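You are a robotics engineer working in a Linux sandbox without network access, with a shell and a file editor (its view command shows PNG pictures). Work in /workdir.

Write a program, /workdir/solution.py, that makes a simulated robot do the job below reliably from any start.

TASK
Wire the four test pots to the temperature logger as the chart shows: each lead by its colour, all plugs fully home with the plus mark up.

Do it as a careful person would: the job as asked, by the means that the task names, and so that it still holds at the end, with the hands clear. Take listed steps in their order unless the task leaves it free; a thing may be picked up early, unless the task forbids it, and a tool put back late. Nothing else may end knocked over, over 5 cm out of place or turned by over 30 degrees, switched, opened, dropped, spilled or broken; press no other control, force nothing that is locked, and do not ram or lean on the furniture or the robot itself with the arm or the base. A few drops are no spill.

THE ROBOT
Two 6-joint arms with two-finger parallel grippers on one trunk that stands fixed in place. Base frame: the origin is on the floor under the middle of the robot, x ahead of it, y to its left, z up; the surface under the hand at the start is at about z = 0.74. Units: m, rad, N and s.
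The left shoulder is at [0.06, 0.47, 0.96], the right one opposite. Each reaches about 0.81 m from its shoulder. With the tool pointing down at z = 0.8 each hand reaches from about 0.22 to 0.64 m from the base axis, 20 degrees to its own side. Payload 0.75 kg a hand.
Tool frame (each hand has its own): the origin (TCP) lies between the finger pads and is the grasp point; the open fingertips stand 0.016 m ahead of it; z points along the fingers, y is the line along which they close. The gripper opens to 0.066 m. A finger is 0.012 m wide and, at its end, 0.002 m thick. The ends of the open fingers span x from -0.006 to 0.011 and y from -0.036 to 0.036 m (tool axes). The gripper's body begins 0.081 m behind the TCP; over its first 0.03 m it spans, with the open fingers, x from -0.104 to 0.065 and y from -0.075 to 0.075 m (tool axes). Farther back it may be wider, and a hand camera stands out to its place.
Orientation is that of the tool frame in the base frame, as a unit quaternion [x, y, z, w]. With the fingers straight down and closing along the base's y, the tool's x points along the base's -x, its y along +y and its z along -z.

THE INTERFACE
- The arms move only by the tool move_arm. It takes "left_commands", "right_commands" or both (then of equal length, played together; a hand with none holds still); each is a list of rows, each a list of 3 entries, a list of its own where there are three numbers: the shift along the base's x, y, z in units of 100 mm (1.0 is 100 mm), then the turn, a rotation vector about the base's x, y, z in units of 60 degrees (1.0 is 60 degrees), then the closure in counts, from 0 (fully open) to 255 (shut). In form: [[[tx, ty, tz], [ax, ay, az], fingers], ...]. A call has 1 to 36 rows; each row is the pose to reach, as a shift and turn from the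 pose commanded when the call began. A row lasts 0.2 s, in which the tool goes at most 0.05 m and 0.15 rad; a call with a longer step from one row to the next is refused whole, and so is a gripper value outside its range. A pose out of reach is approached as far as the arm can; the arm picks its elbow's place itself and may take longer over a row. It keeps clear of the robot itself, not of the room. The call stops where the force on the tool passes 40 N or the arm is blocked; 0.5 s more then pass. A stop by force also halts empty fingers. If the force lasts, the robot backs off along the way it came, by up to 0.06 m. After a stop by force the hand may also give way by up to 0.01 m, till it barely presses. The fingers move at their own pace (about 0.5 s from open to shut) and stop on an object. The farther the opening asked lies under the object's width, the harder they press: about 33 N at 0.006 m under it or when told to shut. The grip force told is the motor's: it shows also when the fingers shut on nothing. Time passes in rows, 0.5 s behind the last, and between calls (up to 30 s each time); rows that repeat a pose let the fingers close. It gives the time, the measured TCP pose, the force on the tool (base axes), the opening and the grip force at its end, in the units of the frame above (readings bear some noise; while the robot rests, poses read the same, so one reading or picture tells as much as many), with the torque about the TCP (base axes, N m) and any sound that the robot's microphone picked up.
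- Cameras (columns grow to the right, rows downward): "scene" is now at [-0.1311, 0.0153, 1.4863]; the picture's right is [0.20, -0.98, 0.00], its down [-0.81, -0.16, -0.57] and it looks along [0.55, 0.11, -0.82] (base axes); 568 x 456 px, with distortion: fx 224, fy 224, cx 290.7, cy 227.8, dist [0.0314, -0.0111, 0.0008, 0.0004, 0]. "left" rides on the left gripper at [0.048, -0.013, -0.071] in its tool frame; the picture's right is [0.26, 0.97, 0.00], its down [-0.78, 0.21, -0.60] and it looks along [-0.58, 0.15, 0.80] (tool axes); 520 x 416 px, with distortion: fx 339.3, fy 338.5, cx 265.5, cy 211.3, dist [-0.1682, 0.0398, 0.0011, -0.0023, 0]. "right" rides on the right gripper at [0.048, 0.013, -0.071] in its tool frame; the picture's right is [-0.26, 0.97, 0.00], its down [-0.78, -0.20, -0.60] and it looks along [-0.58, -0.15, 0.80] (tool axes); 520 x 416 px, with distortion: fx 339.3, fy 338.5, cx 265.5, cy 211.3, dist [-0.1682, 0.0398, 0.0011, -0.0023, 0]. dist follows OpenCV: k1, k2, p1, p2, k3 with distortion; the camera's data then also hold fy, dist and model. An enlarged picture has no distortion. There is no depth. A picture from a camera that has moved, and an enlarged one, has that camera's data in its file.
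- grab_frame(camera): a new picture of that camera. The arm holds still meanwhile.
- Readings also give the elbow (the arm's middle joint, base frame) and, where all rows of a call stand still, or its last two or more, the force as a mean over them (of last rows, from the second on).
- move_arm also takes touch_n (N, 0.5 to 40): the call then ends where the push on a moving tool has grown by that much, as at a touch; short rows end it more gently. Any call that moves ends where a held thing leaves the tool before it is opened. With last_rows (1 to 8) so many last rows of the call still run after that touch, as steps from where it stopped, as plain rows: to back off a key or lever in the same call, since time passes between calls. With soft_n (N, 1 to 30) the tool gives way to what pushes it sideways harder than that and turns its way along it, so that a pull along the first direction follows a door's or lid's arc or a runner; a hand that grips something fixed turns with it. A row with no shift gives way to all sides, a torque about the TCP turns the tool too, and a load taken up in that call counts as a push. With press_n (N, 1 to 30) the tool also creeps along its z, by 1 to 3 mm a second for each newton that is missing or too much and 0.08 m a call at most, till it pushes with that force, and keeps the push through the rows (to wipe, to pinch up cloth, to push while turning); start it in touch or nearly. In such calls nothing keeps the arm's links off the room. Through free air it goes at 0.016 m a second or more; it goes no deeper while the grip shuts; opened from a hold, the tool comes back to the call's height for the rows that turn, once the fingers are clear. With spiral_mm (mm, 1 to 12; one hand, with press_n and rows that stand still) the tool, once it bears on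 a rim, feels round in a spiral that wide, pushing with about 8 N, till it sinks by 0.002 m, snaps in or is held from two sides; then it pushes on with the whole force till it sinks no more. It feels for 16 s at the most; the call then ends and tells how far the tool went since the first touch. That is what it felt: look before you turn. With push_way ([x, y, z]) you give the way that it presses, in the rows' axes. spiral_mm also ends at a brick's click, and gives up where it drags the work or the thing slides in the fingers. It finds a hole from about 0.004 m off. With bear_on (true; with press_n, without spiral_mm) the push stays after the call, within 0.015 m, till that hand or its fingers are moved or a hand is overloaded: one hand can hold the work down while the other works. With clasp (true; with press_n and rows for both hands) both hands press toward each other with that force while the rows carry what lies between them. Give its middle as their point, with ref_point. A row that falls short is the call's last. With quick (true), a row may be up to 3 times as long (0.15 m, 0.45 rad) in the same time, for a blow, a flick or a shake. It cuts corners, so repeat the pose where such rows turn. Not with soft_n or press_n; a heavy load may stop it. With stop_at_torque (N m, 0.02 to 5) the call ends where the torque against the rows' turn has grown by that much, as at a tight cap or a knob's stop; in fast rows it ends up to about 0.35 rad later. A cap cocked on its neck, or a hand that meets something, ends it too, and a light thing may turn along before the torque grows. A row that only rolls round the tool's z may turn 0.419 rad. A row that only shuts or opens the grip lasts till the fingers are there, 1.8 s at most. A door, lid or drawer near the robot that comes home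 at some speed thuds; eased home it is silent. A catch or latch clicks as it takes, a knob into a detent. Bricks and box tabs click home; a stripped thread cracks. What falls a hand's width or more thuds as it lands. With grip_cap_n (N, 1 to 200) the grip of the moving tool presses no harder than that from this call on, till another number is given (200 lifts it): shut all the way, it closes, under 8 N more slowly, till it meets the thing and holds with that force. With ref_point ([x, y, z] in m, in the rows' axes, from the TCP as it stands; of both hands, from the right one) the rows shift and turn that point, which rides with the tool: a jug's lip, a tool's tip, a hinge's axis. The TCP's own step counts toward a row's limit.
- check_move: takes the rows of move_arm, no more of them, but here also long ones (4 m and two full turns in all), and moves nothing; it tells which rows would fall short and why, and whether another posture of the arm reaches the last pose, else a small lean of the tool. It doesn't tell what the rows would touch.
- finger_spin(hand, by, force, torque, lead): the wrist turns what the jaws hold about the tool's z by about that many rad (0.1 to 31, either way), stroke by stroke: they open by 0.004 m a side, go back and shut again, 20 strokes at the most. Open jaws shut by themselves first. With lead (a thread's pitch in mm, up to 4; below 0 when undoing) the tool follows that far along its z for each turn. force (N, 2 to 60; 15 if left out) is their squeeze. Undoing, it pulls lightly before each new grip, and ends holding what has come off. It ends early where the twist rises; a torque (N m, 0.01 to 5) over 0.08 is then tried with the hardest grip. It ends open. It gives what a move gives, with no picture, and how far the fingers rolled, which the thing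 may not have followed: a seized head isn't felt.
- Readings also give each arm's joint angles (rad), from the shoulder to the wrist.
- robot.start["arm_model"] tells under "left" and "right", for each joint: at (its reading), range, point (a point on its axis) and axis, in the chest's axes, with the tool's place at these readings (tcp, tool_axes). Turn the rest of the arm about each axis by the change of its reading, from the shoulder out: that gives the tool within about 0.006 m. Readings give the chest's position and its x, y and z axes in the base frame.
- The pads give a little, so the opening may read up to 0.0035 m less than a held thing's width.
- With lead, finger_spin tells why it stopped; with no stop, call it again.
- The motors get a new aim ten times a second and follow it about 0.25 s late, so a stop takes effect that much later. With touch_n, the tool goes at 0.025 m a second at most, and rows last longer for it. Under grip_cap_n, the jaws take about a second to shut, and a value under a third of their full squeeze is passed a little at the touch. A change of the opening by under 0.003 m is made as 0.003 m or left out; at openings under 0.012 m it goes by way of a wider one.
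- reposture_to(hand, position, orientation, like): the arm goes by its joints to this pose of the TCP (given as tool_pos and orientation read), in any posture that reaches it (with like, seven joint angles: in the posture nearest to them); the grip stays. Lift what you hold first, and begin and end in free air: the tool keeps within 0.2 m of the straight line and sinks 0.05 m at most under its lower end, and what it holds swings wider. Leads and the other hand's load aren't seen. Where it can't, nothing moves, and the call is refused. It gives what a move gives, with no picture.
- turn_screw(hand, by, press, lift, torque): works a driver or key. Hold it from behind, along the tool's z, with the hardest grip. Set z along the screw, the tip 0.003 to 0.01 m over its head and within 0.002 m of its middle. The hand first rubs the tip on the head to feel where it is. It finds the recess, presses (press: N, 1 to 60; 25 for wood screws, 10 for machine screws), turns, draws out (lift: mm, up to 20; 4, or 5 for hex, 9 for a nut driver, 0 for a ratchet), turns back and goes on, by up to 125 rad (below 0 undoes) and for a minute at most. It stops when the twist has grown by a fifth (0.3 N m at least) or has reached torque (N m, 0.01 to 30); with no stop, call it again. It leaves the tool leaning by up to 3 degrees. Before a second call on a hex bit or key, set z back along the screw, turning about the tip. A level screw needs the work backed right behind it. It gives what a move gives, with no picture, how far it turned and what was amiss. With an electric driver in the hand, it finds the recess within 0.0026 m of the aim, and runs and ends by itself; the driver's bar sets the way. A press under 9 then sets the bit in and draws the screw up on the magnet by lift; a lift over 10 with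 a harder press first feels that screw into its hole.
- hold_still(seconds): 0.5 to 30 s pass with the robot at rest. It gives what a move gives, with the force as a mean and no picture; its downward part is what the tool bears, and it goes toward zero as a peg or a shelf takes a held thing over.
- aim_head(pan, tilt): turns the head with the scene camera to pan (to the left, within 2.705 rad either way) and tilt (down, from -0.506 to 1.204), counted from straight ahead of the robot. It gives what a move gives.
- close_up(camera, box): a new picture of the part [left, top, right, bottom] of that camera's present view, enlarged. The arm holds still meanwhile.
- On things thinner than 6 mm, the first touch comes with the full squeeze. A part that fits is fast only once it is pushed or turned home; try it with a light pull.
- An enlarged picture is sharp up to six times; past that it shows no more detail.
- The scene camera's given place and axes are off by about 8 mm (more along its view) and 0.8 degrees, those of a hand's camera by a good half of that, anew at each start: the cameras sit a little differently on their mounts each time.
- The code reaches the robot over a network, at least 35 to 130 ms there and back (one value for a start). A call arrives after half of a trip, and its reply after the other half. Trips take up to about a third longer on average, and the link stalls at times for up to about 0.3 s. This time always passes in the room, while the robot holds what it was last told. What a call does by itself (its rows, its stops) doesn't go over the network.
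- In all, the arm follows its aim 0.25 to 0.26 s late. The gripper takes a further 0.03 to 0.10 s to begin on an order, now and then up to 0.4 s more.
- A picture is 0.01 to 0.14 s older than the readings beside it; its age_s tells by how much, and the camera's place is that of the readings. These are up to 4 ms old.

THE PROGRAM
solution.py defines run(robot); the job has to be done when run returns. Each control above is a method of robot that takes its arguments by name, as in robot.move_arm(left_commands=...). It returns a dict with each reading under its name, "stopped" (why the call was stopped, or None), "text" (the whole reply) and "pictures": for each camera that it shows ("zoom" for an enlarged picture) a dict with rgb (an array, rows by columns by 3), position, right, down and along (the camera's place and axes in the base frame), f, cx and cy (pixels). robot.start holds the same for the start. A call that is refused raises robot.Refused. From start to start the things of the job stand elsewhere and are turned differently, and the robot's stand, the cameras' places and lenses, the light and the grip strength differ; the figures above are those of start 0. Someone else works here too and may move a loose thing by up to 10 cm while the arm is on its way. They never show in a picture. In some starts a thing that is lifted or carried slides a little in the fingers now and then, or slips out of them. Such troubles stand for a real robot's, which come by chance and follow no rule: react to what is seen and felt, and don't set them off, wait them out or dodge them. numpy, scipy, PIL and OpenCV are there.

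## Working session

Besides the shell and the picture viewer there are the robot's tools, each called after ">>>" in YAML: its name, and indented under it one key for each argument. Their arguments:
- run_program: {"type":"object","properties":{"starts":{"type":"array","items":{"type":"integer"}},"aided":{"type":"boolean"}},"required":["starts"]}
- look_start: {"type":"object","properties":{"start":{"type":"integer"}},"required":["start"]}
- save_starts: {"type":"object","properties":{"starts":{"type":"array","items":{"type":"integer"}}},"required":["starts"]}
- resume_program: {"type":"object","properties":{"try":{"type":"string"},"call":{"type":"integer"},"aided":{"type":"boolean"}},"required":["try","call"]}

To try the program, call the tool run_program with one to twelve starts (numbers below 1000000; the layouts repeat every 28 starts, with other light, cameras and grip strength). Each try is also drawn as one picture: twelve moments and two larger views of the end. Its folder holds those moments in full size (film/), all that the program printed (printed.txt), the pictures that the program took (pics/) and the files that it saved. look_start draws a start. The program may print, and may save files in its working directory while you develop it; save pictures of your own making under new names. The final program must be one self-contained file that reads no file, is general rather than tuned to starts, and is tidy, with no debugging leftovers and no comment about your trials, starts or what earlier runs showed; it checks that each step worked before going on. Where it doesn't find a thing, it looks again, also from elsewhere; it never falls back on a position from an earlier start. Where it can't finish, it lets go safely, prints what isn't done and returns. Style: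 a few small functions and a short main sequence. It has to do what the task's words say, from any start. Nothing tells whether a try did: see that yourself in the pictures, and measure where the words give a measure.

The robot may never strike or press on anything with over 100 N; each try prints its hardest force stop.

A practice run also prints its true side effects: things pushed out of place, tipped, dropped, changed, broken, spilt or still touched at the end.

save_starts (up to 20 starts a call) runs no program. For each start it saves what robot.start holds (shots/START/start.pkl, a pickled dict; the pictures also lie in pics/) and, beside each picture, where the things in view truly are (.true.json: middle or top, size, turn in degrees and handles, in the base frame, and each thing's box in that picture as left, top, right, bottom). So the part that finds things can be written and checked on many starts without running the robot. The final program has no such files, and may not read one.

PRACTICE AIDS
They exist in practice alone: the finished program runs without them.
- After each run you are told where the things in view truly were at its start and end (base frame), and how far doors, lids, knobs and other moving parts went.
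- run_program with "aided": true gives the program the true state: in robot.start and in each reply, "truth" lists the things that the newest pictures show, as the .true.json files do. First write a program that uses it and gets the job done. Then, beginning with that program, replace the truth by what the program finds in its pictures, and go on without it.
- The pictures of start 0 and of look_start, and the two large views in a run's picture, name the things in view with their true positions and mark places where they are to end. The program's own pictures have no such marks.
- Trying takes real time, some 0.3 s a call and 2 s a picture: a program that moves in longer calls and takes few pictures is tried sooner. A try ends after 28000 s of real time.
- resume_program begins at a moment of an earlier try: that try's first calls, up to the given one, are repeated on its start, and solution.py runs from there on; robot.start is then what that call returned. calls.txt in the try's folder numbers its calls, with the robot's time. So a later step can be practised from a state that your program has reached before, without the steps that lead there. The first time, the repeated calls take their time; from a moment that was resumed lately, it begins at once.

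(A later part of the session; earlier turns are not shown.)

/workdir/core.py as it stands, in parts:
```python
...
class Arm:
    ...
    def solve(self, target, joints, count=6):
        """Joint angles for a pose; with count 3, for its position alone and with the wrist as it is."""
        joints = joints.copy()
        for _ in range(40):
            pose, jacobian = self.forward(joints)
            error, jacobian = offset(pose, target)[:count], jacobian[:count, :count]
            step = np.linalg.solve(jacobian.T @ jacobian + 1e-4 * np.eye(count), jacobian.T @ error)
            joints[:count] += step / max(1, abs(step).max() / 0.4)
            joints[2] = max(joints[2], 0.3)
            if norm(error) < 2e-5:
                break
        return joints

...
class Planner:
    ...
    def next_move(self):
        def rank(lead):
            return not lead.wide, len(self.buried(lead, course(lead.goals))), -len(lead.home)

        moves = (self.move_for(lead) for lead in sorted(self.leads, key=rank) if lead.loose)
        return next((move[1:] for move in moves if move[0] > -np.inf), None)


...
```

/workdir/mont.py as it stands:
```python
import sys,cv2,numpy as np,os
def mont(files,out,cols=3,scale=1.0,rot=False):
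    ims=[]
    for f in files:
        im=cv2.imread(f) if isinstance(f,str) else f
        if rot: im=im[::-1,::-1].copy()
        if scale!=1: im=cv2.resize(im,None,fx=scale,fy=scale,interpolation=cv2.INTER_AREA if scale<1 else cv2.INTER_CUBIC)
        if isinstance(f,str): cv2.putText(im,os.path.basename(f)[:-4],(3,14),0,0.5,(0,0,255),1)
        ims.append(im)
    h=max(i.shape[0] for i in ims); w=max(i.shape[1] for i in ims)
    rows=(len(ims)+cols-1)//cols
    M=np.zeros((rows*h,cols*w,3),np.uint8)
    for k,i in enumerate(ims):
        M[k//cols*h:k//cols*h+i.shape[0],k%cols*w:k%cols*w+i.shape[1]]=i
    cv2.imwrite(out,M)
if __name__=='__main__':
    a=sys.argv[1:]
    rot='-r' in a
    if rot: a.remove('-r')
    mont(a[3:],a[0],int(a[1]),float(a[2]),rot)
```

View /tmp/m2.png

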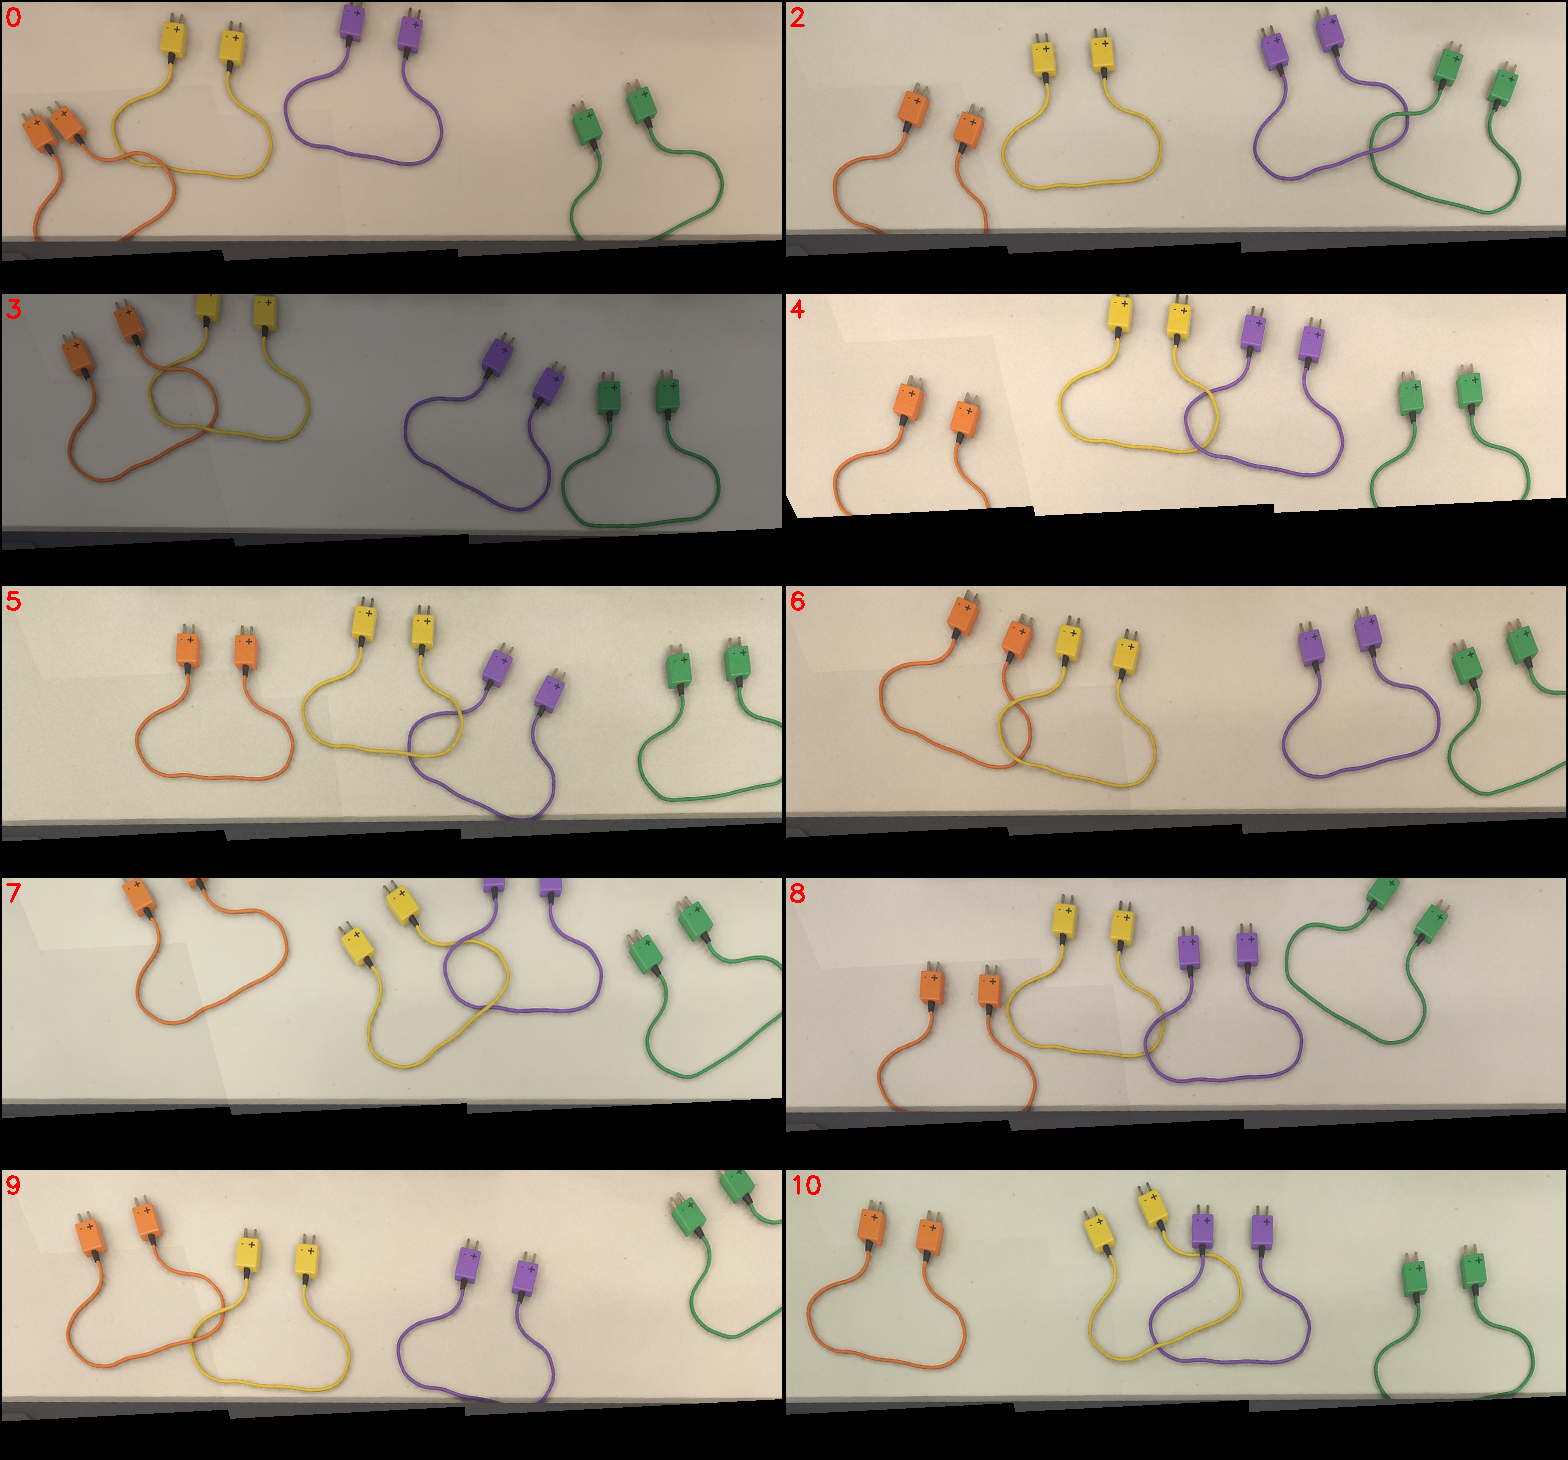

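View /tmp/m3.png

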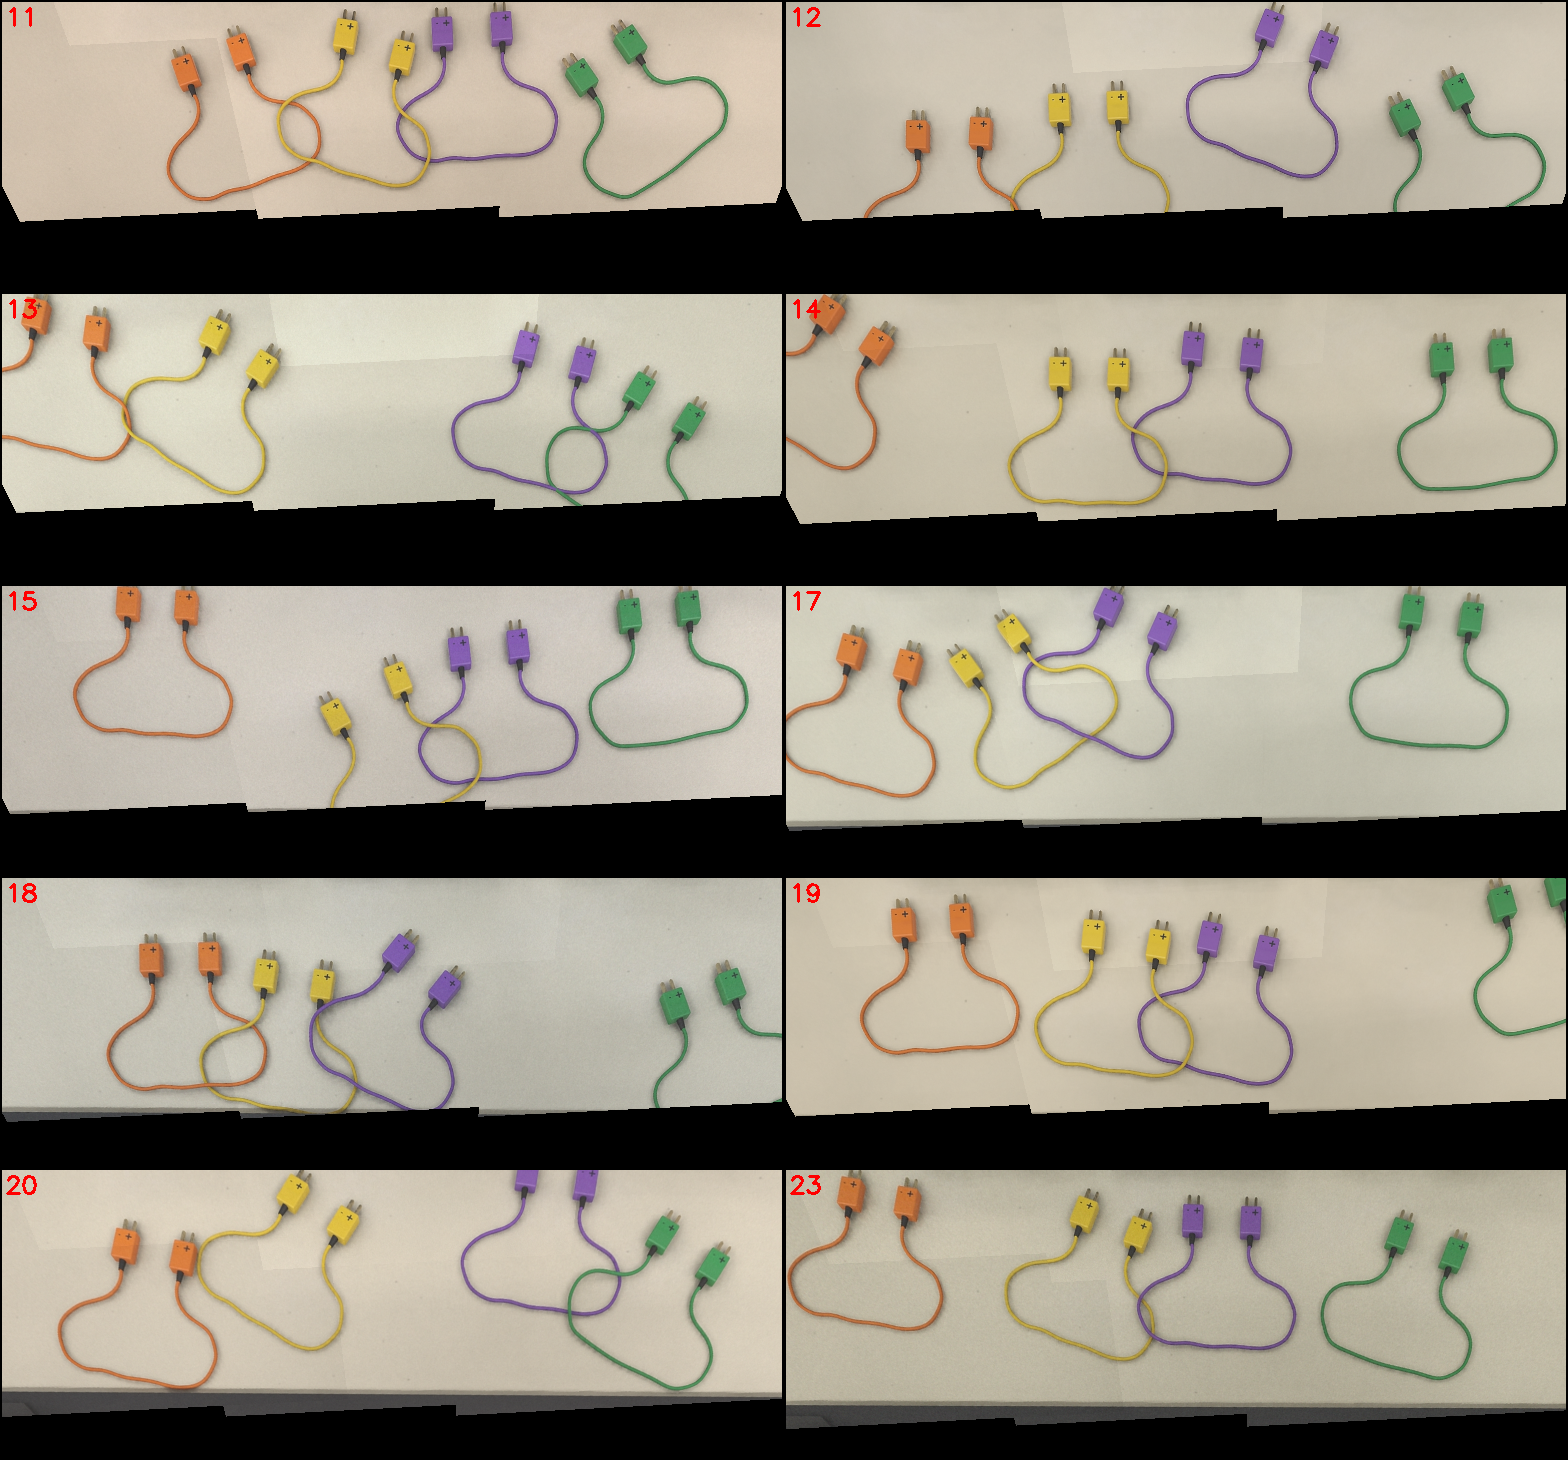

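View /tmp/m.png

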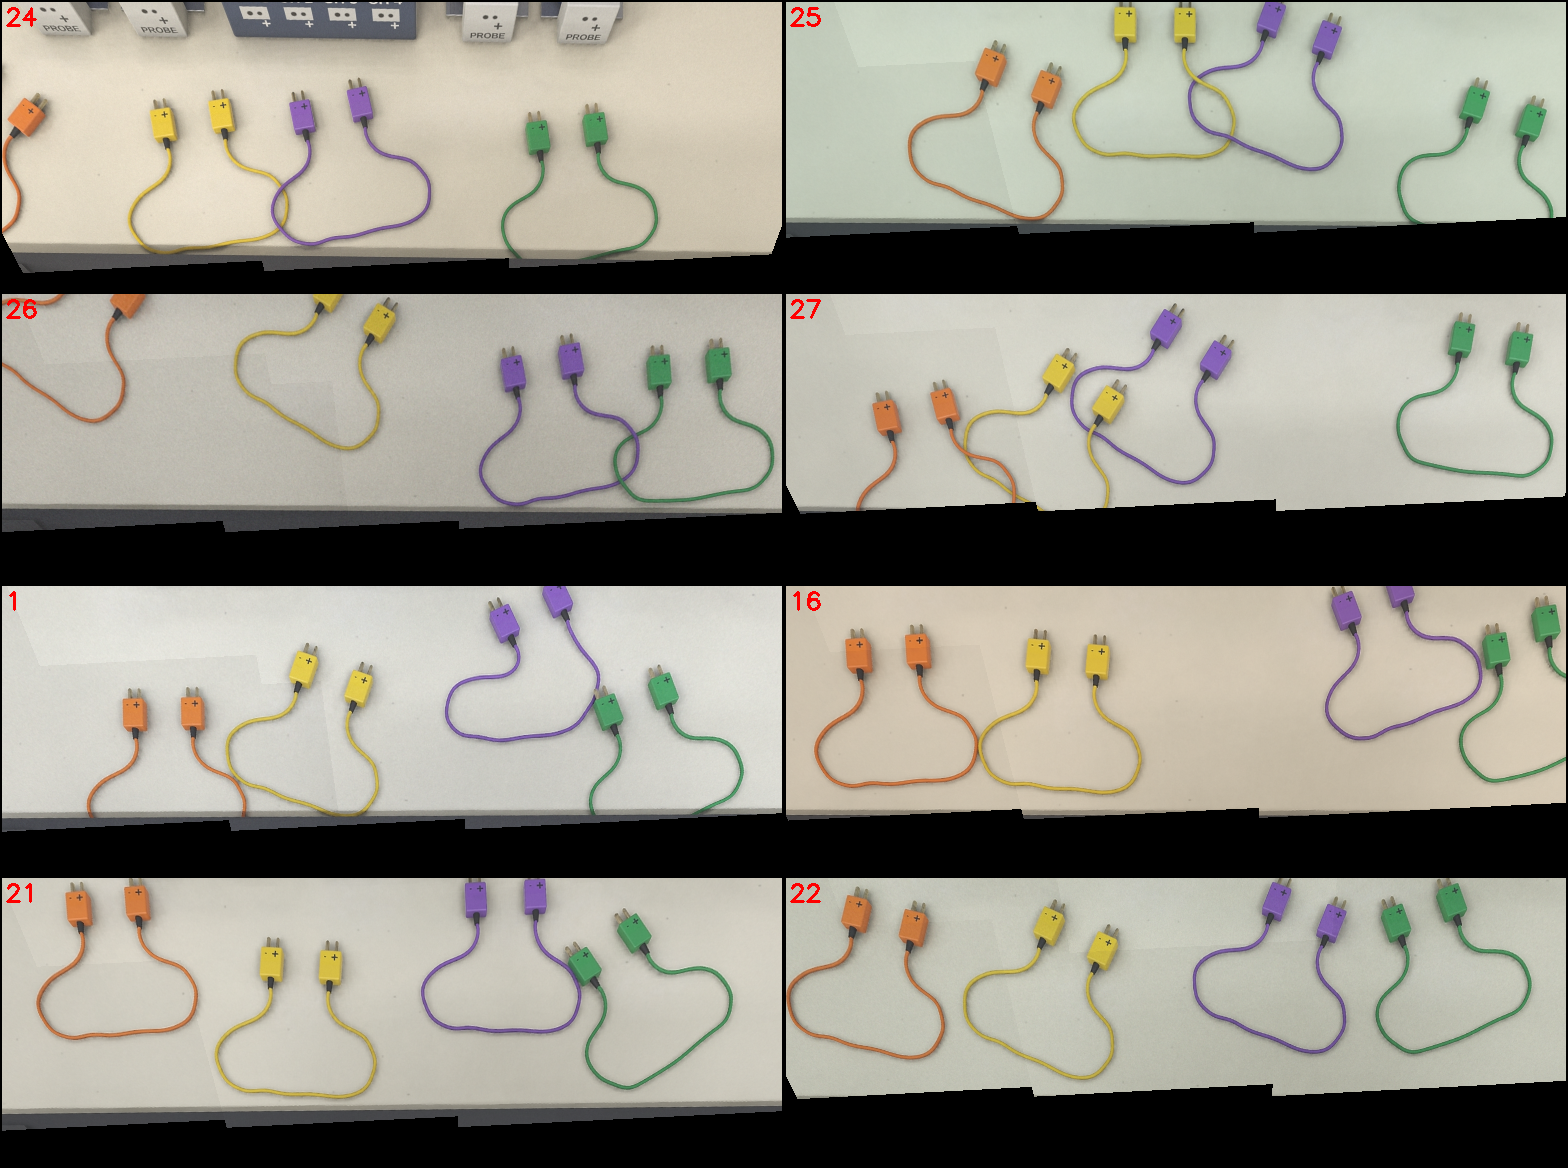

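```bash
cd /workdir && python3 - <<'E'
s=open('core.py').read()
s=s.replace("    for _ in range(40):\n        move = planner.next_move()\n        if move is None:","    for _ in range(24):\n        move = planner.next_move()\n        if move is None or sum(lead.failures.sum() for lead in planner.leads) > 3:")
open('core.py','w').write(s)
E
```

```text
(no output)
```

>>> run_program:
  starts: [30,31,32,35,46,54]

```text
start 30: the program ran to its end; ended at 219 s after 153 calls; force stops 0; side effects: none; picture: runs/020_start30/film.png
truly, at the start (base frame, m): yellow lead middle [0.321, 0.152, 0.742]; yellow plug middle [0.424, 0.196, 0.746], turned -85.0 degrees; yellow plug middle [0.43, 0.126, 0.746], turned -85.0 degrees; green lead middle [0.302, -0.284, 0.743]; green plug middle [0.413, -0.288, 0.746], turned -110.0 degrees; green plug middle [0.389, -0.353, 0.746], turned -110.0 degrees; orange lead middle [0.254, 0.356, 0.742]; orange plug middle [0.365, 0.351, 0.746], turned -111.0 degrees; orange plug middle [0.34, 0.285, 0.746], turned -111.0 degrees; purple lead middle [0.343, -0.146, 0.743]; purple plug middle [0.432, -0.079, 0.746], turned -72.0 degrees; purple plug middle [0.454, -0.146, 0.746], turned -72.0 degrees
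truly, at the end (base frame, m): yellow lead middle [0.42, 0.171, 0.754]; yellow plug middle [0.512, 0.34, 0.78], turned -90.0 degrees; yellow plug middle [0.512, 0.005, 0.78], turned -90.0 degrees; green lead middle [0.269, -0.16, 0.743]; green plug middle [0.322, 0.01, 0.748], turned -67.0 degrees; green plug middle [0.387, -0.344, 0.746], turned -156.0 degrees; orange lead middle [0.254, 0.356, 0.742]; orange plug middle [0.365, 0.351, 0.746], turned -111.0 degrees; orange plug middle [0.34, 0.285, 0.746], turned -111.0 degrees; purple lead middle [0.306, -0.084, 0.744]; purple plug middle [0.387, -0.059, 0.746], turned -98.0 degrees; purple plug middle [0.437, -0.144, 0.746], turned -114.0 degrees
trying again: the purple plug's outline is unclear
trying again: the purple plug's outline is unclear
trying again: the purple plug's outline is unclear
trying again: the purple plug's outline is unclear
not done: no plug is home in pot 2, CH 1, CH 4, pot 3, CH 2, pot 4

start 31: the program ran to its end; ended at 187 s after 129 calls; force stops 0; side effects: none; picture: runs/020_start31/film.png
truly, at the start (base frame, m): yellow lead middle [0.382, 0.254, 0.743]; yellow plug middle [0.492, 0.28, 0.746], turned -95.0 degrees; yellow plug middle [0.481, 0.211, 0.746], turned -91.0 degrees; green lead middle [0.278, -0.241, 0.742]; green plug middle [0.383, -0.201, 0.746], turned -88.0 degrees; green plug middle [0.385, -0.271, 0.746], turned -88.0 degrees; orange lead middle [0.35, 0.36, 0.743]; orange plug middle [0.427, 0.435, 0.746], turned -66.0 degrees; orange plug middle [0.466, 0.373, 0.747], turned -67.0 degrees; purple lead middle [0.32, -0.047, 0.742]; purple plug middle [0.43, -0.068, 0.746], turned -119.0 degrees; purple plug middle [0.396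, -0.129, 0.746], turned -119.0 degrees
truly, at the end (base frame, m): yellow lead middle [0.328, 0.067, 0.75]; yellow plug middle [0.345, 0.207, 0.746], turned -36.0 degrees; yellow plug middle [0.512, 0.005, 0.78], turned -90.0 degrees; green lead middle [0.278, -0.241, 0.742]; green plug middle [0.383, -0.201, 0.746], turned -88.0 degrees; green plug middle [0.385, -0.271, 0.746], turned -88.0 degrees; orange lead middle [0.28, 0.267, 0.743]; orange plug middle [0.426, 0.431, 0.746], turned -38.0 degrees; orange plug middle [0.312, 0.094, 0.747], turned -114.0 degrees; purple lead middle [0.316, -0.052, 0.742]; purple plug middle [0.43, -0.068, 0.746], turned -115.0 degrees; purple plug middle [0.396, -0.129, 0.746], turned -119.0 degrees
trying again: the yellow plug's outline is unclear
trying again: the yellow plug's outline is unclear
trying again: the yellow plug's outline is unclear
trying again: the yellow plug's outline is unclear
not done: no plug is home in pot 1, pot 2, CH 1, CH 4, pot 3, CH 2, pot 4

start 32: the program ran to its end; ended at 299 s after 193 calls; force stops 0; side effects: none; picture: runs/020_start32/film.png
truly, at the start (base frame, m): yellow lead middle [0.353, 0.098, 0.743]; yellow plug middle [0.462, 0.12, 0.746], turned -97.0 degrees; yellow plug middle [0.454, 0.05, 0.746], turned -98.0 degrees; green lead middle [0.261, -0.271, 0.742]; green plug middle [0.362, -0.223, 0.746], turned -83.0 degrees; green plug middle [0.37, -0.293, 0.746], turned -83.0 degrees; orange lead middle [0.248, 0.368, 0.742]; orange plug middle [0.359, 0.37, 0.746], turned -107.0 degrees; orange plug middle [0.339, 0.303, 0.746], turned -107.0 degrees; purple lead middle [0.328, -0.051, 0.743]; purple plug middle [0.439, -0.038, 0.746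], turned -101.0 degrees; purple plug middle [0.426, -0.106, 0.746], turned -101.0 degrees
truly, at the end (base frame, m): yellow lead middle [0.365, 0.203, 0.749]; yellow plug middle [0.512, 0.34, 0.78], turned -90.0 degrees; yellow plug middle [0.384, 0.005, 0.748], turned -127.0 degrees; green lead middle [0.261, -0.271, 0.742]; green plug middle [0.362, -0.223, 0.746], turned -83.0 degrees; green plug middle [0.37, -0.293, 0.746], turned -83.0 degrees; orange lead middle [0.241, 0.333, 0.741]; orange plug middle [0.359, 0.369, 0.746], turned -98.0 degrees; orange plug middle [0.34, 0.258, 0.746], turned -108.0 degrees; purple lead middle [0.322, -0.014, 0.743]; purple plug middle [0.382, -0.037, 0.746], turned -140.0 degrees; purple plug middle [0.425, -0.105, 0.746], turned -117.0 degrees
trying again: the orange plug's outline is unclear
trying again: the socket's holes are not in view
trying again: the socket's holes are not in view
trying again: the socket's holes are not in view
trying again: the yellow plug sits badly in the fingers
trying again: the socket's holes are not in view
trying again: the socket's holes are not in view
trying again: the socket's holes are not in view
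trying again: the socket's holes are not in view
trying again: the socket's holes are not in view
trying again: the socket's holes are not in view
not done: no plug is home in CH 3, pot 2, CH 1, CH 4, pot 3, CH 2, pot 4

start 35: the program ran to its end; ended at 677 s after 492 calls; force stops 0; side effects: none; picture: runs/020_start35/film.png
truly, at the start (base frame, m): yellow lead middle [0.339, 0.0, 0.743]; yellow plug middle [0.401, 0.092, 0.746], turned -55.0 degrees; yellow plug middle [0.449, 0.039, 0.746], turned -55.0 degrees; green lead middle [0.324, -0.336, 0.742]; green plug middle [0.392, -0.248, 0.746], turned -56.0 degrees; green plug middle [0.431, -0.306, 0.746], turned -56.0 degrees; orange lead middle [0.383, 0.266, 0.742]; orange plug middle [0.459, 0.348, 0.746], turned -61.0 degrees; orange plug middle [0.492, 0.286, 0.746], turned -61.0 degrees; purple lead middle [0.376, -0.104, 0.743]; purple plug middle [0.486, -0.068, 0.746], turned -86.0 degrees; purple plug middle [0.48, -0.135, 0.746], turned -88.0 degrees; wiring chart middle [0.786, 0.108, 0.903], turned -95.0 degrees
truly, at the end (base frame, m): yellow lead middle [0.421, 0.169, 0.754]; yellow plug middle [0.512, 0.34, 0.78], turned -90.0 degrees; yellow plug middle [0.512, 0.005, 0.78], turned -90.0 degrees; green lead middle [0.404, 0.155, 0.755]; green plug middle [0.512, 0.225, 0.78], turned -91.0 degrees; green plug middle [0.512, 0.105, 0.78], turned -90.0 degrees; orange lead middle [0.404, -0.105, 0.756]; orange plug middle [0.512, -0.045, 0.78], turned -90.0 degrees; orange plug middle [0.512, -0.165, 0.78], turned -90.0 degrees; purple lead middle [0.421, -0.109, 0.753]; purple plug middle [0.512, 0.055, 0.78], turned -90.0 degrees; purple plug middle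 [0.512, -0.28, 0.78], turned -90.0 degrees
all eight plugs are home

start 46: the program ran to its end; ended at 493 s after 324 calls; force stops 0; side effects: none; picture: runs/020_start46/film.png
truly, at the start (base frame, m): yellow lead middle [0.271, 0.189, 0.743]; yellow plug middle [0.381, 0.204, 0.747], turned -97.0 degrees; yellow plug middle [0.369, 0.137, 0.746], turned -99.0 degrees; green lead middle [0.26, -0.351, 0.742]; green plug middle [0.348, -0.282, 0.746], turned -70.0 degrees; green plug middle [0.371, -0.348, 0.746], turned -70.0 degrees; orange lead middle [0.294, 0.3, 0.743]; orange plug middle [0.4, 0.342, 0.746], turned -88.0 degrees; orange plug middle [0.402, 0.272, 0.746], turned -88.0 degrees; purple lead middle [0.29, 0.065, 0.745]; purple plug middle [0.409, 0.046, 0.746], turned -128.0 degrees; purple plug middle [0.366, -0.009, 0.746], turned -128.0 degrees
truly, at the end (base frame, m): yellow lead middle [0.317, 0.143, 0.744]; yellow plug middle [0.379, 0.039, 0.747], turned -90.0 degrees; yellow plug middle [0.295, 0.329, 0.746], turned -7.0 degrees; green lead middle [0.26, -0.351, 0.742]; green plug middle [0.348, -0.282, 0.746], turned -71.0 degrees; green plug middle [0.371, -0.348, 0.746], turned -70.0 degrees; orange lead middle [0.344, 0.079, 0.746]; orange plug middle [0.311, -0.009, 0.746], turned 165.0 degrees; orange plug middle [0.42, 0.008, 0.753], turned -123.0 degrees; purple lead middle [0.425, -0.128, 0.753]; purple plug middle [0.512, 0.055, 0.78], turned -90.0 degrees; purple plug middle [0.512, -0.28, 0.78], turned -90.0 degrees
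trying again: the orange plug is not where it was
trying again: the orange plug is not where it was
trying again: the orange plug is not where it was
trying again: the orange plug is not where it was
not done: no plug is home in pot 1, CH 3, pot 2, CH 1, CH 4, pot 3

start 54: the program ran to its end; ended at 457 s after 325 calls; force stops 1, the hardest at 40 N; side effects: none; picture: runs/020_start54/film.png
truly, at the start (base frame, m): yellow lead middle [0.365, 0.16, 0.742]; yellow plug middle [0.474, 0.135, 0.746], turned -121.0 degrees; yellow plug middle [0.438, 0.075, 0.746], turned -121.0 degrees; green lead middle [0.282, -0.299, 0.743]; green plug middle [0.382, -0.256, 0.746], turned -85.0 degrees; green plug middle [0.391, -0.325, 0.746], turned -84.0 degrees; orange lead middle [0.399, 0.464, 0.742]; orange plug middle [0.506, 0.432, 0.746], turned -125.0 degrees; orange plug middle [0.466, 0.375, 0.746], turned -125.0 degrees; purple lead middle [0.283, -0.139, 0.743]; purple plug middle [0.38, -0.083, 0.746], turned -78.0 degrees; purple plug middle [0.395, -0.151, 0.746], turned -79.0 degrees
truly, at the end (base frame, m): yellow lead middle [0.419, 0.171, 0.754]; yellow plug middle [0.512, 0.34, 0.78], turned -90.0 degrees; yellow plug middle [0.512, 0.005, 0.78], turned -90.0 degrees; green lead middle [0.217, -0.179, 0.734]; green plug middle [0.349, -0.104, 0.746], turned -61.0 degrees; green plug middle [0.304, -0.301, 0.746], turned -125.0 degrees; orange lead middle [0.399, 0.464, 0.742]; orange plug middle [0.506, 0.432, 0.746], turned -125.0 degrees; orange plug middle [0.466, 0.375, 0.746], turned -125.0 degrees; purple lead middle [0.36, -0.195, 0.754]; purple plug middle [0.512, -0.28, 0.78], turned -90.0 degrees; purple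 plug middle [0.39, -0.225, 0.746], turned 54.0 degrees
trying again: the yellow plug did not go into pot 1
trying again: the right arm stopped in row 1 (right hand): the force on the tool passed its limit at 40 N (the readings are from after the stop); the commanded pose is now the measured one
trying again: the purple plug's outline is unclear
trying again: the purple plug's outline is unclear
trying again: the purple plug doesn't show its plus mark
trying again: the purple plug doesn't show its plus mark
trying again: the purple plug doesn't show its plus mark
trying again: the purple plug doesn't show its plus mark
not done: no plug is home in pot 2, CH 1, CH 4, pot 3, CH 2
```

```bash
cd /workdir; for s in 30 31 32; do echo == $s; grep -v "push\|   holes\|chart\|bearings\| pick FAILED" runs/020_start$s/log.txt | cut -c1-150 | tail -n +3 | grep -A100 -m1 -B14 "FAILED" | head -44; done; R=runs/020_start; python3 mont.py /tmp/m.png 2 1 $(ls ${R}30/ov/*map.jpg | sed -n '3,4p') $(ls ${R}31/ov/*map.jpg | sed -n '1,4p') $(ls ${R}32/ov/*map.jpg | sed -n '3,6p'); python3 mont.py /tmp/m2.png 3 1 $(ls ${R}30/ov/*plugfail.jpg | head -2) $(ls ${R}31/ov/*plugfail.jpg | head -2) $(ls ${R}32/ov/*plugfail.jpg | head -1) $(ls ${R}32/ov/*sockfail.jpg | head -4)
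```

```text
== 30
#64    sock 8 [2.7 1.5 3.8] [-0.2 -0.8 -0. ] at [-94.  -14.6   3.7] [-0.6  1.8 -0. ]
#73   entered [-9.5  0.  -0.6] [0.2 0.2 0.1] [-14.2   3.8   8.2] held [-1.   0.8 -0.7] [-0.4 -0.5  1.6] q [2.0, -0.5, 0.3]
#77  HOME
#84 MOVE green pot 2 from [ 452. -318.] -20 to [355. -10.]
#84  pick right green 26 tip 1.0
#86    plug [-1.   2.4 -2.5] 1 q [2.13, -0.78, 0.6]
#88    plug [-0.4  0.3 -0.1] 0 q [2.12, -0.84, 0.52]
#91    plug [-0.4  0.5  0.2] 0 q [2.13, -0.92, 0.48]
#94   held [-1.2 -0.3 -1.1] [-0.1  0.5 -0.1] gap 0.0238
#96   put [1.2 0.3 3. ] [ 0.3 -0.2 -0.1] [ -2.6 -11.8   5.9]
#103 MOVE purple pot 4 from [ 474. -170.] -20 to socket
#103  pick right purple 26 tip 1.0
#105    plug [ 2.  -2.8 -1.9] -4 q [1.59, -0.59, 0.89]
#107    plug [-0.6  0.3  0.2] 0 q [1.56, -0.59, 0.86]
#110 sight_plug FAILED the purple plug's outline is unclear
#117 MOVE purple pot 4 from [ 474. -170.] -20 to socket
#117  pick right purple 30 tip 1.0
#119    plug [ 2.1 -2.  -1.5] -4 q [1.61, -0.68, 0.88]
#121 sight_plug FAILED the purple plug's outline is unclear
#128 MOVE purple pot 4 from [ 474. -170.] -20 to socket
#128  pick right purple 22 tip 1.0
#130    plug [ 1.9 -3.5 -2.4] -4 q [1.56, -0.48, 0.89]
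#132    plug [-0.6  0.4  0.2] 0 q [1.54, -0.5, 0.86]
#135 sight_plug FAILED the purple plug's outline is unclear
#142 MOVE purple pot 4 from [ 474. -170.] -20 to socket
#142  pick right purple 33 tip 1.0
#144    plug [ 1.6 -1.4 -1.2] -4 q [1.63, -0.76, 0.89]
#146 sight_plug FAILED the purple plug's outline is unclear
#153 MOVE purple pot 4 from [ 474. -170.] -20 to socket
== 31
#41   draw_out
#50   entered [-10.6  -0.   -0.9] [-0.3  0.2  0.3] [-13.   15.4   4.6] held [ 0.2  0.3 -0.1] [ 0.1 -0.5 -0. ] q [0.95, -0.65, 0.91]
#56  HOME
#63 MOVE orange pot 3 from [461. 361.] 40 to [325.  95.]
#63  pick left orange 26 tip 1.0
#65    plug [-1.6 -3.2 -0.8] -3 q [2.05, -0.7, 0.71]
#67    plug [ 0.3 -0.7 -0.2] 0 q [2.06, -0.78, 0.61]
#70    plug [-0.6 -0.2  0.3] 0 q [2.06, -0.82, 0.58]
#73   held [ 0.9  0.3 -0.3] [-0.5  0.3 -0. ] gap 0.0237
#75   put [ 0.5  0.9 -0.2] [ 0.3 -0.2  0.4] [-3.2  6.4  3.7]
#82 MOVE yellow pot 1 from [359. 225.] 50 to socket
#82  pick left yellow 26 tip 1.0
#84    plug [-0.2 -1.4 -1.2] 4 q [1.89, -0.53, 1.02]
#86    plug [-1.2  0.2  0.4] 0 q [1.86, -0.52, 0.98]
#89 sight_plug FAILED the yellow plug's outline is unclear
#96 MOVE yellow pot 1 from [359. 225.] 50 to socket
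#96  pick left yellow 22 tip 1.0
#98    plug [-0.8 -1.1 -1.2] 4 q [1.9, -0.47, 0.97]
#100 sight_plug FAILED the yellow plug's outline is unclear
#107 MOVE yellow pot 1 from [361. 225.] 50 to socket
#107  pick left yellow 30 tip 1.0
#109    plug [-2.1 -0.2 -0.7] 4 q [1.87, -0.59, 1.06]
#111 sight_plug FAILED the yellow plug's outline is unclear
#118 MOVE yellow pot 1 from [361. 225.] 50 to socket
#118  pick left yellow 33 tip 1.0
#120    plug [-1.9 -0.3 -0.7] 4 q [1.85, -0.62, 1.1]
#122 sight_plug FAILED the yellow plug's outline is unclear
#129 MOVE yellow pot 1 from [359. 225.] 50 to socket
== 32
#20 MOVE orange pot 3 from [348. 296.] -20 to [325. 245.]
#20  pick left orange 30 tip 4.5
#22 sight_plug FAILED the orange plug's outline is unclear
#29 MOVE orange pot 3 from [348. 296.] -20 to [325. 245.]
#29  pick left orange 33 tip 4.5
#31    plug [ 4.1  4.9 -0.2] 2 q [2.68, 0.8, 0.08]
#33    plug [-3.5 -1.2 -3.2] 0 q [2.58, 0.81, -0.28]
#36    plug [-0.1  0.6 -1. ] 0 q [2.59, 0.66, -0.35]
#39   held [-0.6  0.7  0.4] [ 0.  -0.7  1.3] gap 0.0241
#41   put [ 0.2 -1.3 -0.3] [-0.1 -0.2 -0.1] [-2.4  4.1  3.6]
#48 MOVE yellow pot 1 from [473. 119.] -10 to socket
#48  pick left yellow 26 tip 1.0
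#50    plug [-2.   2.3 -3.2] 3 q [1.61, -0.51, 0.62]
#52    plug [ 0.1  0.3 -0. ] 0 q [1.6, -0.55, 0.59]
#55    plug [ 0.1  0.3 -0.1] 0 q [1.6, -0.58, 0.55]
#58   held [ 0.6  0.4 -0.2] [-0.1 -0.5 -0.1] gap 0.0237
#58  plug_in pot 1
#60    sock 4 [6.5 3.2 2.7] [ 0.1 -1.4 -0.4] at [-98.8 -20.5   8.3] [-0.5  1.9  0.1]
#69   entered [-8.9 -0.6  0.5] [-0.  -0.1 -0.1] [-10.2   2.7   5.5] held [ 0.7  0.4 -0.2] [-0.1 -0.5 -0.1] q [2.0, -0.52, 0.29]
#73  HOME
#80 MOVE yellow CH 3 from [463.  49.] -40 to socket
#80  pick left yellow 33 tip 1.0
#82    plug [-1.3 13.  -7.1] -1 q [1.61, -0.27, 0.35]
#84    plug [1.  2.9 0.5] 0 q [1.61, -0.23, 0.26]
#87    plug [-0.2  1.1  0.3] 0 q [1.6, -0.23, 0.23]
#90   held [-1.6  0.6 -0.8] [0.7 0.4 0.5] gap 0.0241
#90  plug_in CH 3
#92    sock none at [-87.9 -12.7   1.7] [ 1.2 -1.3  0. ]
#92 sight_socket FAILED the socket's holes are not in view
#94    sock none at [-89.9   2.2   3.2] [0.3 0.2 0.2]
#94 sight_socket FAILED the socket's holes are not in view
#96    sock none at [-91.4 -27.8   0.6] [ 0.3 -0.2 -0.2]
#96 sight_socket FAILED the socket's holes are not in view
#96 plug_in FAILED the socket's holes are not in view
#98   put [-1.8 -0.6 -1.1] [-0.5  0.1 -0.3] [ 1.5 -1.   4.4]
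#105 MOVE purple CH 2 from [429. -11.] -30 to [340.  20.]
#105  pick left purple 26 tip 1.0
#107    plug [ -6.4   4.5 -11.2] -3 q [1.3, -0.35, 0.7]
#109    plug [1.5 1.2 2.4] 0 q [1.35, -0.32, 0.59]
#112    plug [ 0.8  1.7 -0.3] 0 q [1.33, -0.34, 0.56]
#115   held [-2.5  0.9 -1.3] [-1.2  1.8  1.7] gap 0.0241
#117   put [ 0.1  0.6 -0. ] [-0.3  0.1  0.1] [-0.2  2.1  3.8]
#124 MOVE yellow CH 3 from [394.  34.] -20 to socket
#124  pick left yellow 36 tip 1.0
```

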